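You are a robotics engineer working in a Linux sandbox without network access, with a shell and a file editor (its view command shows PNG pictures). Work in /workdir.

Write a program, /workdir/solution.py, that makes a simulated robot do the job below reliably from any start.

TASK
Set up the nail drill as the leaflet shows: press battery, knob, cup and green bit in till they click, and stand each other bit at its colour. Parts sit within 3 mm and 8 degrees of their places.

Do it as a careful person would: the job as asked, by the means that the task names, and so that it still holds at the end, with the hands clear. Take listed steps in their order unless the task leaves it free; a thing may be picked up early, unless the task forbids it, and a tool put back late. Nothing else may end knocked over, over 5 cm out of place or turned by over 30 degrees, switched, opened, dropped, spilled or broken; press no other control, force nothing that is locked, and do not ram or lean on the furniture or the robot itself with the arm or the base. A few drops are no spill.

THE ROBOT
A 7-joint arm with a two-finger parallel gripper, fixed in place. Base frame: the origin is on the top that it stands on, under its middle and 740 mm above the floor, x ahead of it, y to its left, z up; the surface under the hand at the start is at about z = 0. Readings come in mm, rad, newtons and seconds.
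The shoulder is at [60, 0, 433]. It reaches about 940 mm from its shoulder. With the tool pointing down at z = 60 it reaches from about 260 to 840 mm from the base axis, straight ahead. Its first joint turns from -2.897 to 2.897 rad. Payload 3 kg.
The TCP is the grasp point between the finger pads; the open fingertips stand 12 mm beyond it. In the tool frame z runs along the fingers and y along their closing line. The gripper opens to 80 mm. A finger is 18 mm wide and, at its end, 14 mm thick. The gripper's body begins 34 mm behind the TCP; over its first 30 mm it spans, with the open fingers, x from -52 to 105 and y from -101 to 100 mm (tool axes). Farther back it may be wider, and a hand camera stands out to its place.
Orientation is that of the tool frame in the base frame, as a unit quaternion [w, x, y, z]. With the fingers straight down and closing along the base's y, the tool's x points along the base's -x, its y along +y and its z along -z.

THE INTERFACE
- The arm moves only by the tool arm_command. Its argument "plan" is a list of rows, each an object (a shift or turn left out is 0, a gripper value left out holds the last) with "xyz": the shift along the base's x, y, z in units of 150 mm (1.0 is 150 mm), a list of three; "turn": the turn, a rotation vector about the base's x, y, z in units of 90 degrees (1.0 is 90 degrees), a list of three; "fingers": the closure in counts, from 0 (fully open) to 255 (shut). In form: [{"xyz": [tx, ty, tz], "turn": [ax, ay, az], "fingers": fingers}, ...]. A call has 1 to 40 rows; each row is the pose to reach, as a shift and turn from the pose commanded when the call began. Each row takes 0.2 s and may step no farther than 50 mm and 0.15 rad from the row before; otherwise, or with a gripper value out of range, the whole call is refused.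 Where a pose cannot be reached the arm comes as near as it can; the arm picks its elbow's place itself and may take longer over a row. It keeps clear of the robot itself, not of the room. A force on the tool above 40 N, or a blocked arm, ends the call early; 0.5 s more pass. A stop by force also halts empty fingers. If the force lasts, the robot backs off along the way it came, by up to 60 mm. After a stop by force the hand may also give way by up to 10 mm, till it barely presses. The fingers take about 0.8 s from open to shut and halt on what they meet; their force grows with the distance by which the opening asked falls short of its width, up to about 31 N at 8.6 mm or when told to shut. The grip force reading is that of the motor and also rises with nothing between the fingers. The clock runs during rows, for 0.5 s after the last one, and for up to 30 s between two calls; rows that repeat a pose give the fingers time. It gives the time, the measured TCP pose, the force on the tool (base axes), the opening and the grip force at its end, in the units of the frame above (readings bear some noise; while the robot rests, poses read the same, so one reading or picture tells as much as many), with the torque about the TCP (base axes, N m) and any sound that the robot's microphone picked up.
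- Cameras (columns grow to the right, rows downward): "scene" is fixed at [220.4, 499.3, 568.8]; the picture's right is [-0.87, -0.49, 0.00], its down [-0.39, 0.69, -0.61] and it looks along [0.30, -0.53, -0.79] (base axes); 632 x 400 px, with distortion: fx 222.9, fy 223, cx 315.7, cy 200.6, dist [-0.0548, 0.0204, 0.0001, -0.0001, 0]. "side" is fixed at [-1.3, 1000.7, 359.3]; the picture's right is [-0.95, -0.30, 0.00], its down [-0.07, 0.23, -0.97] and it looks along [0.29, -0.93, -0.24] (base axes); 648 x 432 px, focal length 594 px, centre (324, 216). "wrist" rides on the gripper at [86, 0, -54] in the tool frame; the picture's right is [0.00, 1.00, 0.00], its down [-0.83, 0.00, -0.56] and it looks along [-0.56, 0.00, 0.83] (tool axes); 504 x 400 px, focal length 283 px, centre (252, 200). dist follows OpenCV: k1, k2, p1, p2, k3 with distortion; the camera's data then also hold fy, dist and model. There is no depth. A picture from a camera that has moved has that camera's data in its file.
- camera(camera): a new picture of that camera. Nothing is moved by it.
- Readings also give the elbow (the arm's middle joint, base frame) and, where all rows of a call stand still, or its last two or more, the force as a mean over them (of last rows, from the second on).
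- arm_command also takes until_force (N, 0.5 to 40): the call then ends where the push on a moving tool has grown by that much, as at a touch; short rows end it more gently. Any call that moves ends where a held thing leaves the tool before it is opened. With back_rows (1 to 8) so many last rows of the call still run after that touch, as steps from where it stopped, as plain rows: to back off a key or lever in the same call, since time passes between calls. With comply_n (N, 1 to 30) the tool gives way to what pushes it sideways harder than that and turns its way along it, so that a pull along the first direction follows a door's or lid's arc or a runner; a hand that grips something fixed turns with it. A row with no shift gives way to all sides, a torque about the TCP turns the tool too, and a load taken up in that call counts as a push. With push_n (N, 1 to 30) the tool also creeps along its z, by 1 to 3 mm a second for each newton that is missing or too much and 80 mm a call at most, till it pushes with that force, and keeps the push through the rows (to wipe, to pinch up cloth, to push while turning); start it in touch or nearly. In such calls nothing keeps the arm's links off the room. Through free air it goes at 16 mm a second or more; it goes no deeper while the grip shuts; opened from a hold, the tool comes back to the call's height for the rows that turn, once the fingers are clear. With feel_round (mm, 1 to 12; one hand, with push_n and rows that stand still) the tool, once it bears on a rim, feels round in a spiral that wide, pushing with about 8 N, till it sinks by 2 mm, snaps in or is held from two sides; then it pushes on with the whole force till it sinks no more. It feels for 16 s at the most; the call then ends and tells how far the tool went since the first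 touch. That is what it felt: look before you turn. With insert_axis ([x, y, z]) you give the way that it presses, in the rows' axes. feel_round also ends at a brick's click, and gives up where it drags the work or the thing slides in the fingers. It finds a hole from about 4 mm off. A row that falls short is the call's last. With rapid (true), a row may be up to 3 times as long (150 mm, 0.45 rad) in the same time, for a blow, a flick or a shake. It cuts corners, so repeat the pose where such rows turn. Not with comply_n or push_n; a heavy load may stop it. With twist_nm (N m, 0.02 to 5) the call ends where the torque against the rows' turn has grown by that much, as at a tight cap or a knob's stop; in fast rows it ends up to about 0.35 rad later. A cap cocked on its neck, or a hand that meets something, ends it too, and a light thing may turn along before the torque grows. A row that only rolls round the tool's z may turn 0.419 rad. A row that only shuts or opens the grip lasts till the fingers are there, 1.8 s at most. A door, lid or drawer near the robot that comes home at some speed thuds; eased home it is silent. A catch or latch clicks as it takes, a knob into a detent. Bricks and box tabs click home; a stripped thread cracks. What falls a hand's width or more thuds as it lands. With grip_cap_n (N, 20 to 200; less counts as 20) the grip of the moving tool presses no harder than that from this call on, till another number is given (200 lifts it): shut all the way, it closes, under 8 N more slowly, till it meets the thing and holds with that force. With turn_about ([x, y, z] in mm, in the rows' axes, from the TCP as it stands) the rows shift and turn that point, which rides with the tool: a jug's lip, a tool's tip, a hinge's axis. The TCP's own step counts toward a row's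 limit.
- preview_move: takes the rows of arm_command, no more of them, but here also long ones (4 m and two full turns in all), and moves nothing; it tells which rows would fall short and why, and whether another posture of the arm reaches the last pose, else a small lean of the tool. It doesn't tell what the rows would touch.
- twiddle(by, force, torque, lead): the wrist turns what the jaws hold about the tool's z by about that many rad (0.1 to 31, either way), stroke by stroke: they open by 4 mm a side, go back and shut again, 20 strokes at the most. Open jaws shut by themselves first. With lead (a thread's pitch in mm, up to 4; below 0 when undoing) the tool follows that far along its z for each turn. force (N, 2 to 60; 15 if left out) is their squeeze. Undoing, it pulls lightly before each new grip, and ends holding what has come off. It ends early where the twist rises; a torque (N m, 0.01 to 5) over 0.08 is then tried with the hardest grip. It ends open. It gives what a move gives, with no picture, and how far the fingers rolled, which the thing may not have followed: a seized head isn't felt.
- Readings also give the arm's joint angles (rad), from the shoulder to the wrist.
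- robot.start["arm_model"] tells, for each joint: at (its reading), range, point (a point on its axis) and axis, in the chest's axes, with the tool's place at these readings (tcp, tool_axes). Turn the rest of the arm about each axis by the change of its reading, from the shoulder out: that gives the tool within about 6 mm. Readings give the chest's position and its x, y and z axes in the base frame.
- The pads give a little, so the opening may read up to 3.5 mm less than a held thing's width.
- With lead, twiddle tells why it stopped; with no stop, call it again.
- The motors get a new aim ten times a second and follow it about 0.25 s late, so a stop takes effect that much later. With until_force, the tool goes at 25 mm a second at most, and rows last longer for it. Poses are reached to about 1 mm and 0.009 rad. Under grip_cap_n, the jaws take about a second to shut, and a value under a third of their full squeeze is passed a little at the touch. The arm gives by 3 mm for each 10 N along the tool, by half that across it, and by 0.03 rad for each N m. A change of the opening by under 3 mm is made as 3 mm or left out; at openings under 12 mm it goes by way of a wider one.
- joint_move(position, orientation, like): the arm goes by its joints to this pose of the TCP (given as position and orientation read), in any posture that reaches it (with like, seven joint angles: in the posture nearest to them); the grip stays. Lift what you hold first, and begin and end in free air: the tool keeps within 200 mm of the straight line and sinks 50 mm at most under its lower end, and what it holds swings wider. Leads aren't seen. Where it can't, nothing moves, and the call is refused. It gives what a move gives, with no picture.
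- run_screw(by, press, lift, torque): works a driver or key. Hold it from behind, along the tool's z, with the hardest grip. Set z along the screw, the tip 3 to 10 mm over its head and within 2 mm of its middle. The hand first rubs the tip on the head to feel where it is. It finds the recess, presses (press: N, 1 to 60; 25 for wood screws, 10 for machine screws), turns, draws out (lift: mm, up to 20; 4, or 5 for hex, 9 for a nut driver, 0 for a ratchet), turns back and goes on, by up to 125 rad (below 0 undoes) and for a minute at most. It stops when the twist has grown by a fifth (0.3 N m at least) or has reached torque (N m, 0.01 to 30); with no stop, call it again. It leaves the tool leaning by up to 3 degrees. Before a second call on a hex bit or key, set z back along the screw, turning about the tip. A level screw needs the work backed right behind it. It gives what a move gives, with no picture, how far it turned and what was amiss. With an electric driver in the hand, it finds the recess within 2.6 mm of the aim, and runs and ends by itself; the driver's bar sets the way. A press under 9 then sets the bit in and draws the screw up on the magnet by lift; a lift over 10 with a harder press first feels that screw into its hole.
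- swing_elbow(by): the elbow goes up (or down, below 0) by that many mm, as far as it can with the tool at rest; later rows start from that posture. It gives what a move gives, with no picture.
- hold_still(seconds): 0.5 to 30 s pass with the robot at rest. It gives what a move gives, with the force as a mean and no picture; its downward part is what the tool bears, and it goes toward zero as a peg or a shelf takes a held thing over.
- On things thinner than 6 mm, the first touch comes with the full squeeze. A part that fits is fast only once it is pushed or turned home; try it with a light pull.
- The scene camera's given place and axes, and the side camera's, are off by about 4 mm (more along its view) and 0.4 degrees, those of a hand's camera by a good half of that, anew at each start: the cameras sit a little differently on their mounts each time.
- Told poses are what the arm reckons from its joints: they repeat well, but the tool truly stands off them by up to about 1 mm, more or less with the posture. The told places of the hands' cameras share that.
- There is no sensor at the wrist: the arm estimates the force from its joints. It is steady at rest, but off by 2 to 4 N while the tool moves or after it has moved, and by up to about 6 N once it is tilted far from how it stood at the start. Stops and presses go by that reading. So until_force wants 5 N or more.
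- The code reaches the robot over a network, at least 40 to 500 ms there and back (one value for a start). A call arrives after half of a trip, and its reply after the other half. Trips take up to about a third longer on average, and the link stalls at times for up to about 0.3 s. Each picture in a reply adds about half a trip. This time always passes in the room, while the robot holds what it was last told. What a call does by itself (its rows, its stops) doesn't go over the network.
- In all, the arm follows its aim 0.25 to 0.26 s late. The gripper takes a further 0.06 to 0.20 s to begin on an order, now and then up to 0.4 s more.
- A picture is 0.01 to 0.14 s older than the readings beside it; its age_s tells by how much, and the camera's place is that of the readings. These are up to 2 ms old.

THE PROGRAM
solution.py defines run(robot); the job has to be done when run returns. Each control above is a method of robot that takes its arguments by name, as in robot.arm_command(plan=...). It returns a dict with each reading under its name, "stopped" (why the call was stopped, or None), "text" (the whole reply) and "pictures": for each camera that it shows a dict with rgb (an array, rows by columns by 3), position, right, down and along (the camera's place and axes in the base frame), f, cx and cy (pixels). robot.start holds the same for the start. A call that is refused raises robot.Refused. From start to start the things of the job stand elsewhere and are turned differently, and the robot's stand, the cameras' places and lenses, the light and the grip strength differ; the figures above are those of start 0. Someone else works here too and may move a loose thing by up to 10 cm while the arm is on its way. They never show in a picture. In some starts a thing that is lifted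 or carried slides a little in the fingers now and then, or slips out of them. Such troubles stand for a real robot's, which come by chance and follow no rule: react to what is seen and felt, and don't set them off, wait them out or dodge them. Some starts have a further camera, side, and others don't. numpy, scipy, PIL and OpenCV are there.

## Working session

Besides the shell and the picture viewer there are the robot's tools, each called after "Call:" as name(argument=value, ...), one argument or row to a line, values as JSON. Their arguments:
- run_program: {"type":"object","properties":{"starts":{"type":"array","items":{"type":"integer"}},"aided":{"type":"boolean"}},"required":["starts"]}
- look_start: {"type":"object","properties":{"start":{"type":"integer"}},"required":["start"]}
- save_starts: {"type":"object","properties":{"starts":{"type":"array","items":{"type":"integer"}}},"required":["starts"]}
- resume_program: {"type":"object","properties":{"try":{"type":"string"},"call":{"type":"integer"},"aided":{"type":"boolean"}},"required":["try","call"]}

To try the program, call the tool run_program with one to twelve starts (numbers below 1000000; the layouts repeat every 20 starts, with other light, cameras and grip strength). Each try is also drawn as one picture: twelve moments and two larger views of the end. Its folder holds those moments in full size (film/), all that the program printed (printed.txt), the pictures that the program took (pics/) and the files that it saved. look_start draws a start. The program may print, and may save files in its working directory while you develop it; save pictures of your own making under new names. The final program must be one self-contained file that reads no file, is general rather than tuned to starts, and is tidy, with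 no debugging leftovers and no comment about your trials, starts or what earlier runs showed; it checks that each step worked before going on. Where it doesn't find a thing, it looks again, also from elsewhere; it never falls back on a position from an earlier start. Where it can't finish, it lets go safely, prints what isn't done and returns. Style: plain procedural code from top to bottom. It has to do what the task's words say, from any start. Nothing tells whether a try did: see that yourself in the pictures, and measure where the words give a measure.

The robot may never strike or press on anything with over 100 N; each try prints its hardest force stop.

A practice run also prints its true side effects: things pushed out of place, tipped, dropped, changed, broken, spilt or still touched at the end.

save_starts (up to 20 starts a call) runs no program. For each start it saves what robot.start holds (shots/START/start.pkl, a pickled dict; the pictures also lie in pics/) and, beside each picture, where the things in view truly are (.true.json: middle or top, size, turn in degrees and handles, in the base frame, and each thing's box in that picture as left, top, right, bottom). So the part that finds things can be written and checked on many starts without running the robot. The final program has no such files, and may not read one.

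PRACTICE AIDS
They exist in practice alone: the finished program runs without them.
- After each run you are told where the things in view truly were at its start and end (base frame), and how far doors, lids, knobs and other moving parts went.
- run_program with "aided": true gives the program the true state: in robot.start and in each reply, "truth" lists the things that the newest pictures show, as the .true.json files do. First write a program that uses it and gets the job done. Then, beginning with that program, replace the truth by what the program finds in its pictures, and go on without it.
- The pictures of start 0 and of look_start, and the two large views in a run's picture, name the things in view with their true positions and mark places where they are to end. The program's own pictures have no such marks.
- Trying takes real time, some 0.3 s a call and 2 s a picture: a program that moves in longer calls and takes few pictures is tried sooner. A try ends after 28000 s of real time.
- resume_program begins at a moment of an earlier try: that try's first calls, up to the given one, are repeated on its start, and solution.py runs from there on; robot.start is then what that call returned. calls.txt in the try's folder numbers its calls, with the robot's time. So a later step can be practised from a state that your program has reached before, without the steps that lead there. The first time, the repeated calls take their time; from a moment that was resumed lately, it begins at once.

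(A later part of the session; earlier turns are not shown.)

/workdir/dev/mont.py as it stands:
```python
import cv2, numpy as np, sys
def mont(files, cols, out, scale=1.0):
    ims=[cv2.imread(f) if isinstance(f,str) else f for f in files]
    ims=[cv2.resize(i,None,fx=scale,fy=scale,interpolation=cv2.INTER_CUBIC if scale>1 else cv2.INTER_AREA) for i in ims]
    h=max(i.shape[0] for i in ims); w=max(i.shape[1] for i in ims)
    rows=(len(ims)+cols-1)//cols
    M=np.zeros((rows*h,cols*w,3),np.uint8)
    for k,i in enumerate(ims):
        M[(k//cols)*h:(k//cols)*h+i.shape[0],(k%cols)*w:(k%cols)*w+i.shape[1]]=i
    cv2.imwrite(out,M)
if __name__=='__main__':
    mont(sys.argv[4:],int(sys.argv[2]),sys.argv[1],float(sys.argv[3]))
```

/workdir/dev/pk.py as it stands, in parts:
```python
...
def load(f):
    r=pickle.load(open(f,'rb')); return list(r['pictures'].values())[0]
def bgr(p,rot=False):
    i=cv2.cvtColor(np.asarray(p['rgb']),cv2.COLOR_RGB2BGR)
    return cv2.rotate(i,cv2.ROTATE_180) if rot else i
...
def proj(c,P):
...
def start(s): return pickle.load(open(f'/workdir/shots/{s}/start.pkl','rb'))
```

View /workdir/out/a.png

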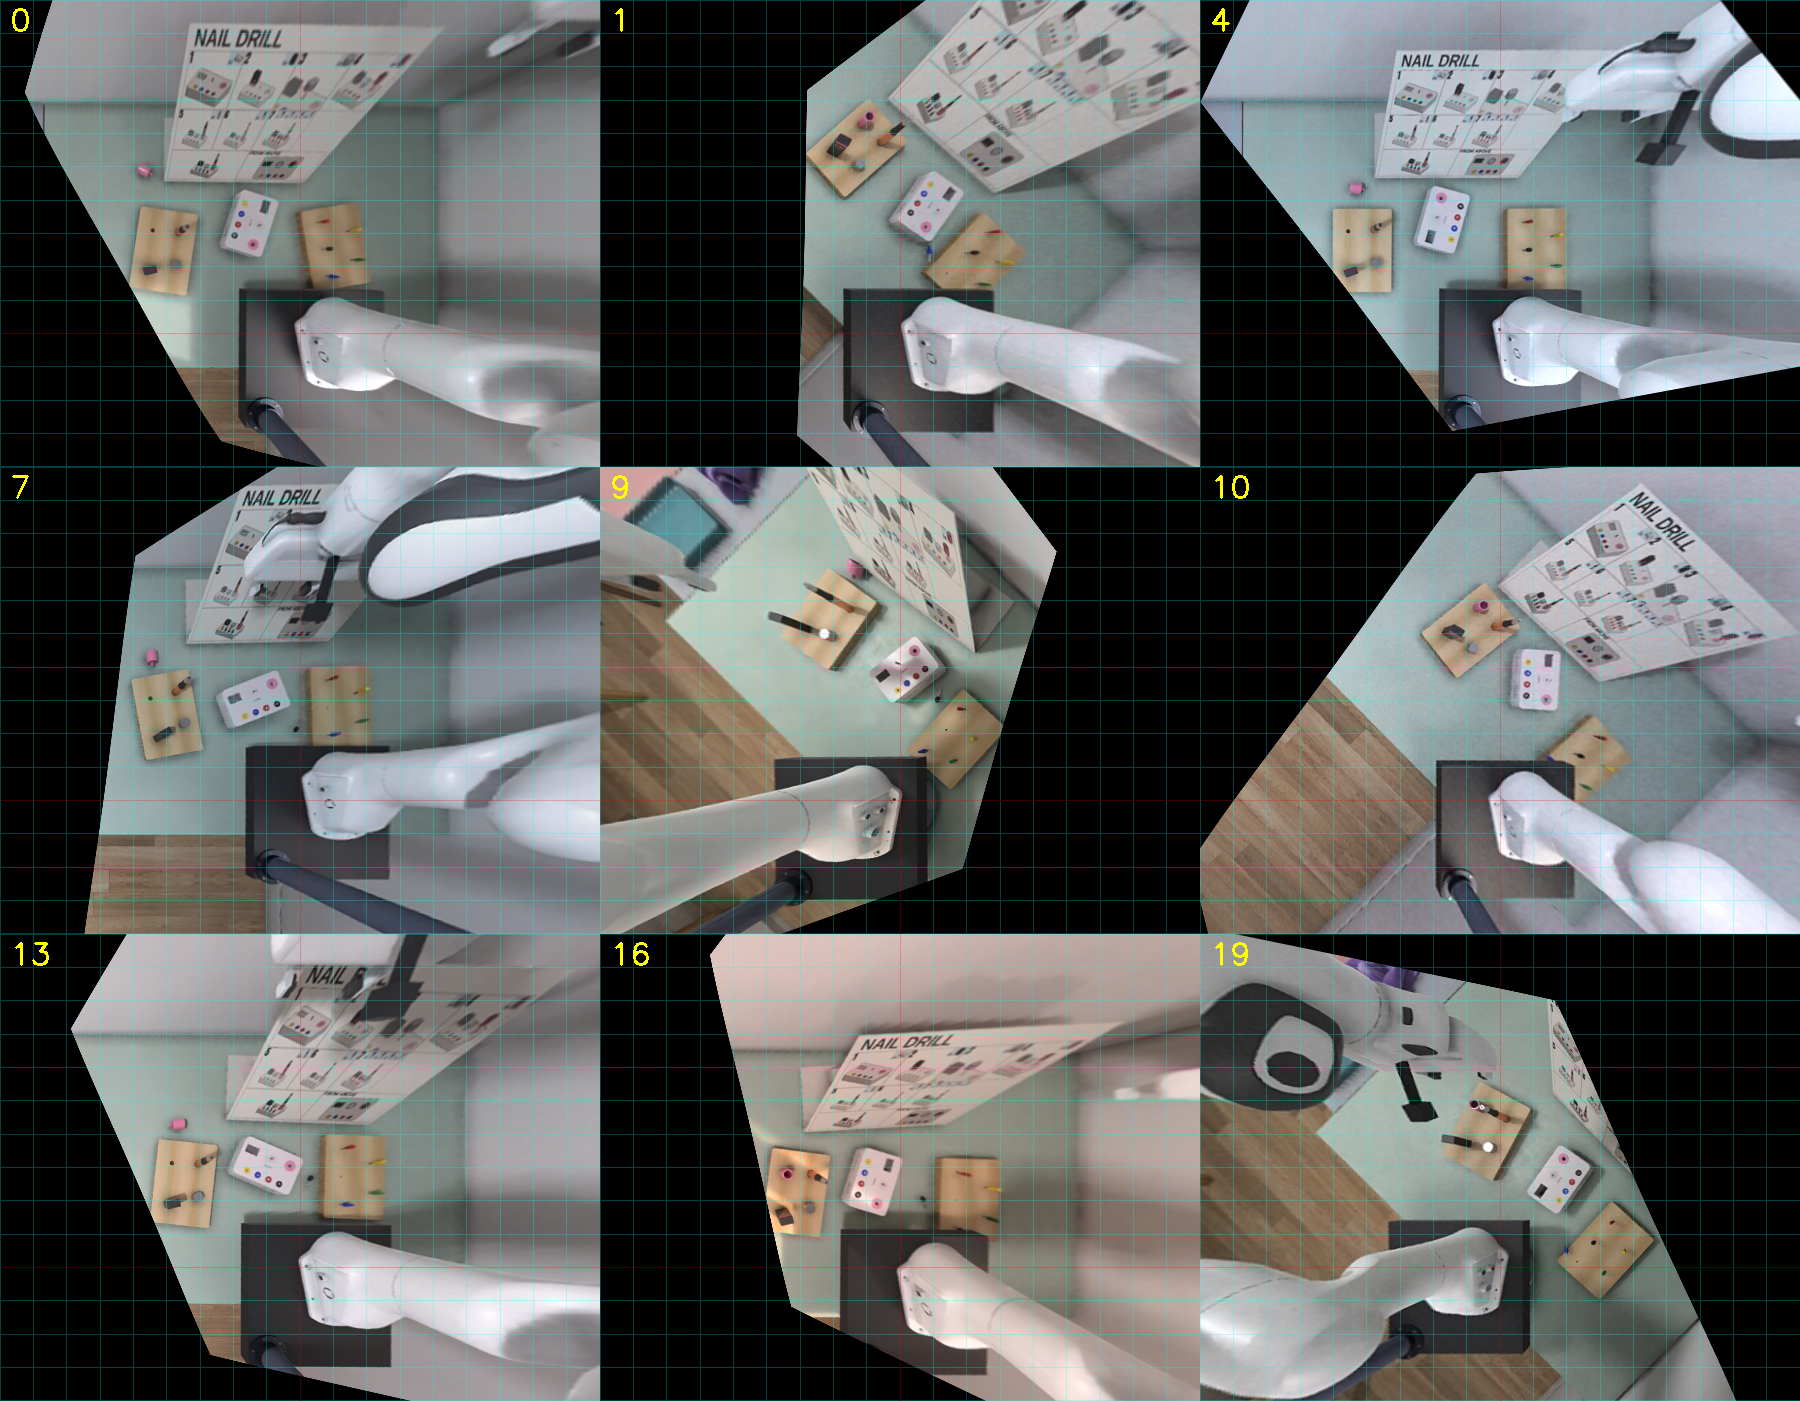

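View /workdir/out/b.png

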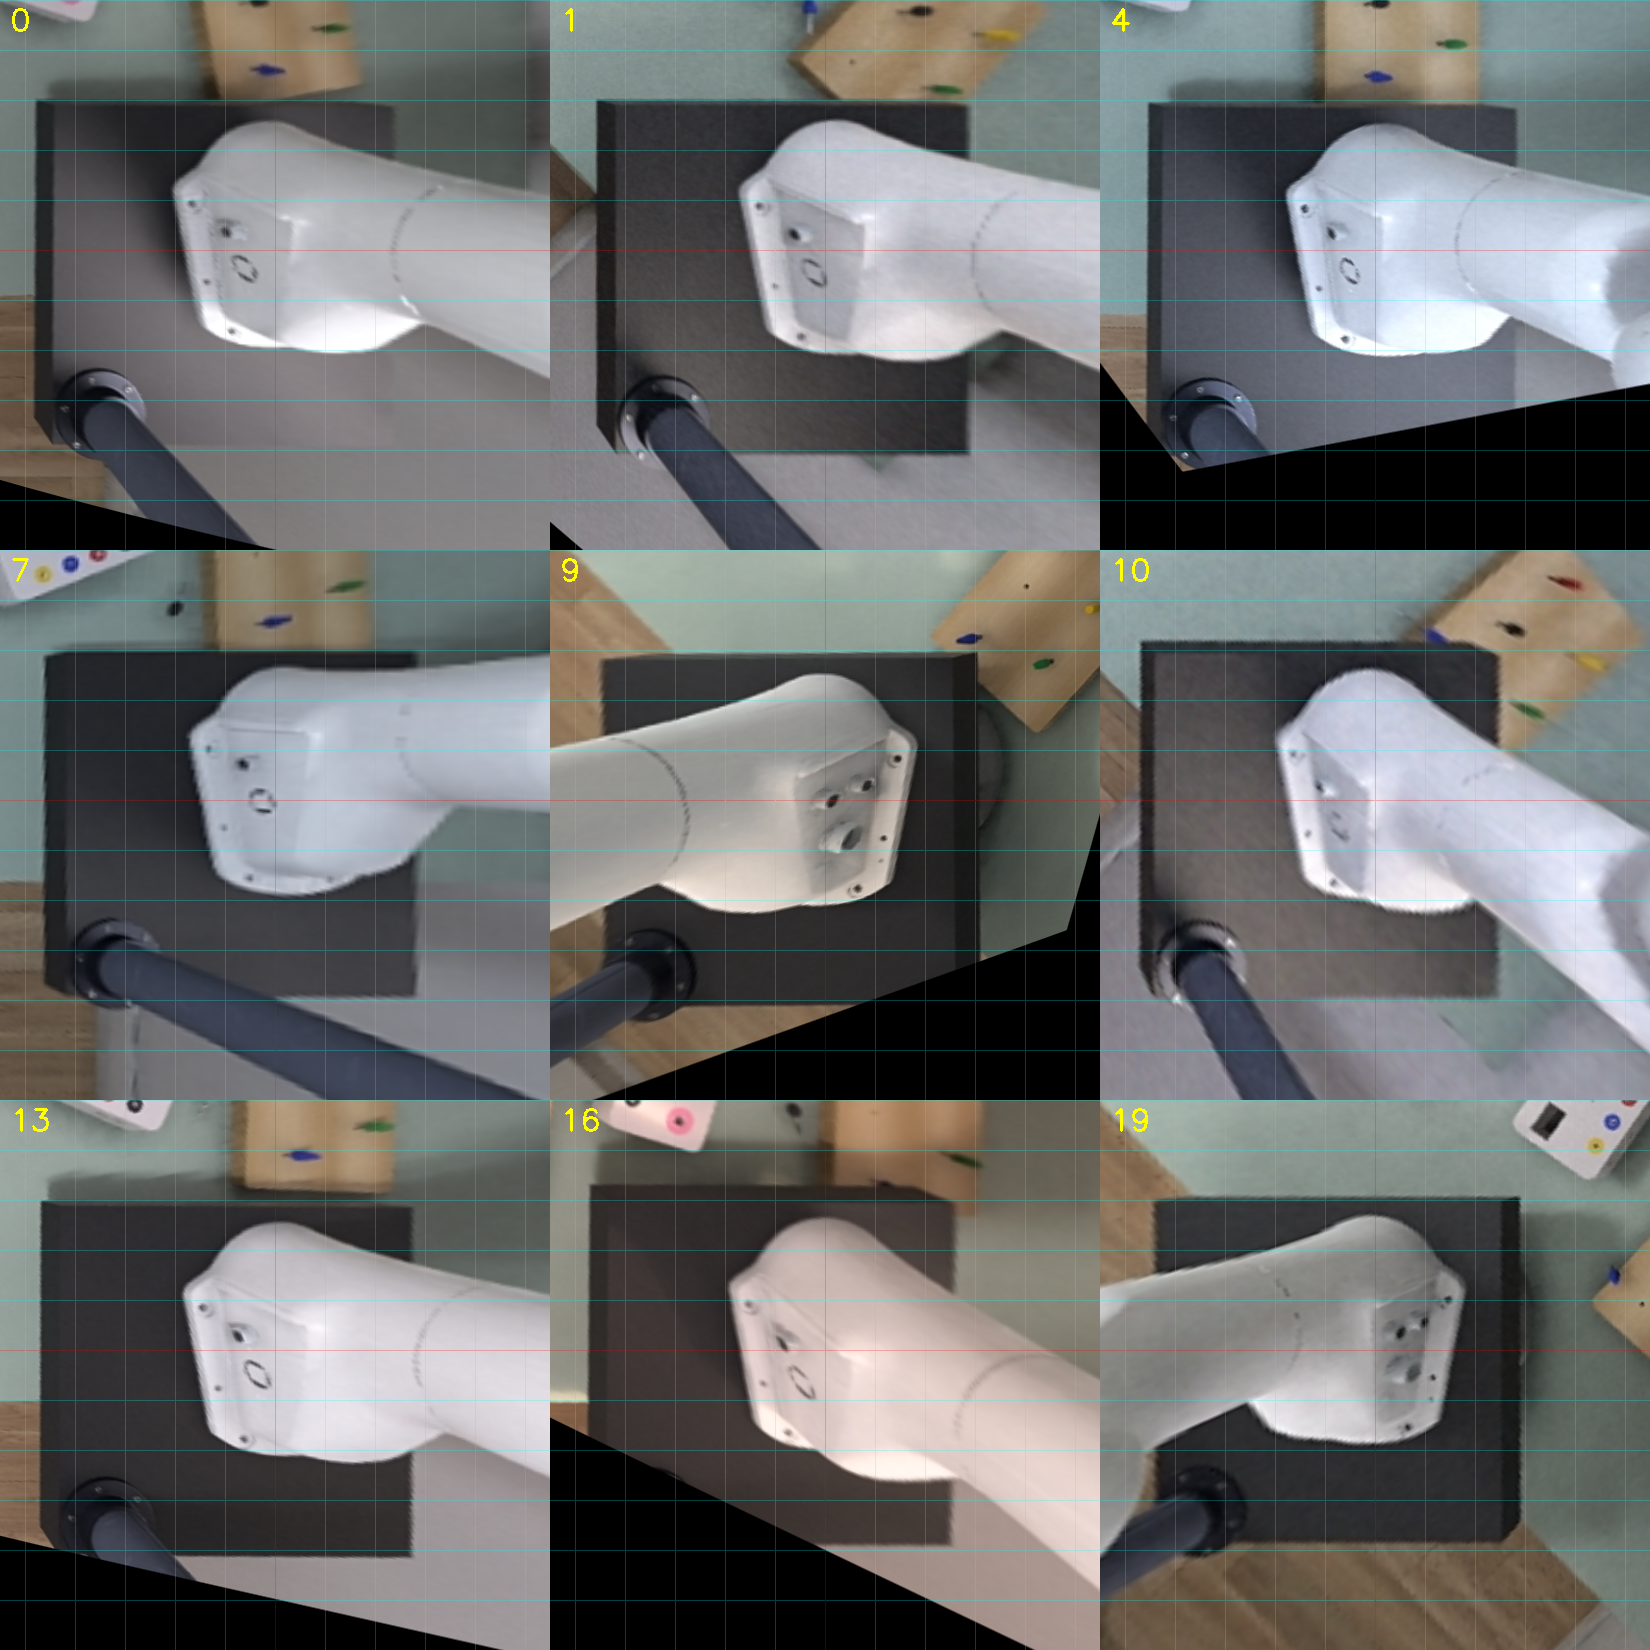

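```bash
cd /workdir; cat > dev/ba0.py <<'E'
import sys; sys.path.insert(0,'/workdir/dev')
from pk import *
from scipy.optimize import least_squares
from scipy.ndimage import map_coordinates, gaussian_filter1d
from scipy.spatial.transform import Rotation as Rot
views=[load(f'runs/004_start0/v{k:02d}.pkl') for k in [7,8,9,10,11]]+[load(f'runs/003_start0/{n}.pkl') for n in ['dock','dock2']]
def corr(c,x,e=np.zeros(3)):
    R=np.array([c['right'],c['down'],c['along']]).T; U,_,V=np.linalg.svd(R); R=U@V
    d=dict(c); d['position']=np.array(c['position'])+R@x[:3]+e; R=R@Rot.from_rotvec(x[3:6]*0.01).as_matrix()
    d['right'],d['down'],d['along']=R.T; return d
def back(c,u,z):
    r=np.array(c['along'])+np.array(c['right'])*(u[0]-c['cx'])/c['f']+np.array(c['down'])*(u[1]-c['cy'])/c['f']
    return c['position']+r*(z-c['position'][2])/r[2]
if __name__=='__main__':
  print(views[0]['position'],views[0]['right'],views[0]['along'],views[0]['f'])
  for z in [36,40]:
    ims=[]
    for c in views[:6]:
        t=np.radians(162); X,Y=np.meshgrid(np.arange(-95,95,0.3),np.arange(65,-65,-0.3))
        P=np.stack([327+X*np.cos(t)-Y*np.sin(t),165+X*np.sin(t)+Y*np.cos(t),np.full(X.shape,z)],-1)
        u=proj(c,P).astype(np.float32)-0.5
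        im=cv2.remap(bgr(c),u[...,0],u[...,1],cv2.INTER_CUBIC)
        for g in range(-90,91,10):
            cv2.line(im,(int((g+95)/.3),0),(int((g+95)/.3),8 if g else 500),(0,0,255)); cv2.line(im,(0,int((65-g)/.3)),(8 if g else 700,int((65-g)/.3)),(0,0,255))
        ims.append(im)
    mont(ims,3,f'out/a{z}.png')
E
python3 dev/ba0.py
```

```text
[316.7 158.3 189.7] [-5.010e-01  8.654e-01 -1.000e-04] [ 0.0694  0.0401 -0.9968] 282.9
```

View /workdir/out/a40.png

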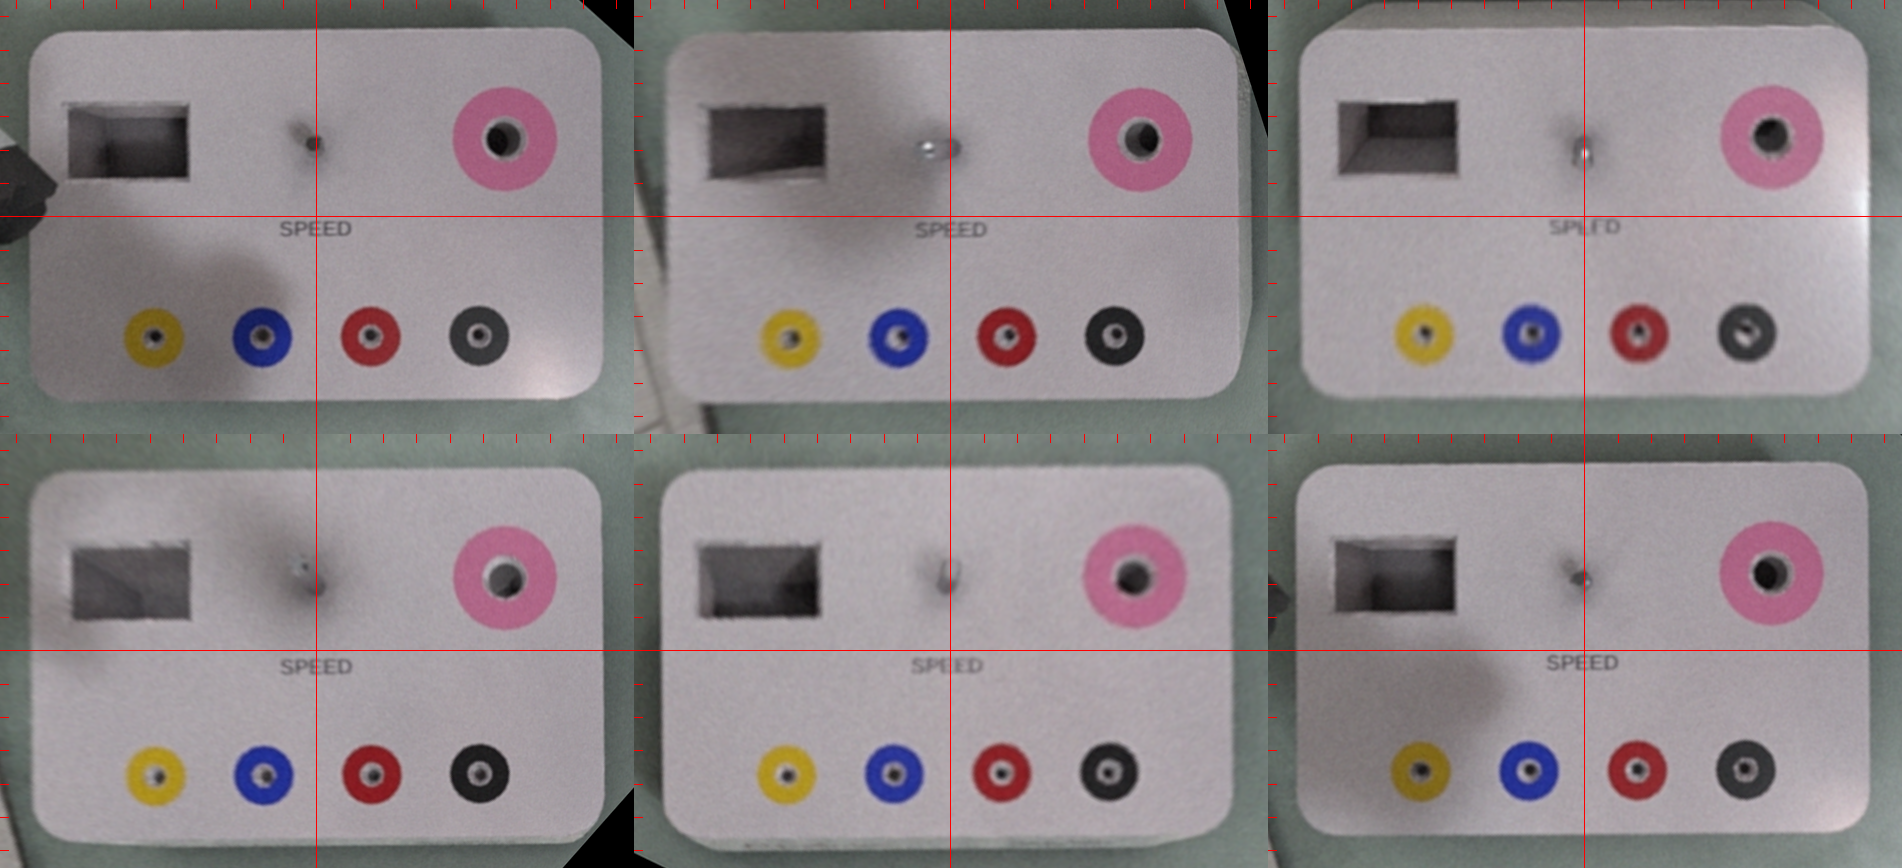

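```bash
cd /workdir; python3 dev/mont.py out/a.png 5 0.75 $(for i in $(seq 0 19); do echo shots/$i/pics/000_wrist.png; done)
python3 - <<'E'
import sys; sys.path.insert(0,'dev')
from pk import *
ims=[]
for s in [0,3,7,9,17,19]:
    i=bgr(start(s)['pictures']['wrist']).astype(float)
    i=(255*(i/255)**0.6).astype(np.uint8)
    ims.append(cv2.resize(np.hstack([i[265:375,60:160],i[265:375,344:444]]),None,fx=4.5,fy=4.5,interpolation=cv2.INTER_CUBIC))
mont(ims,2,'out/b.png')
E
```

```text
(no output)
```

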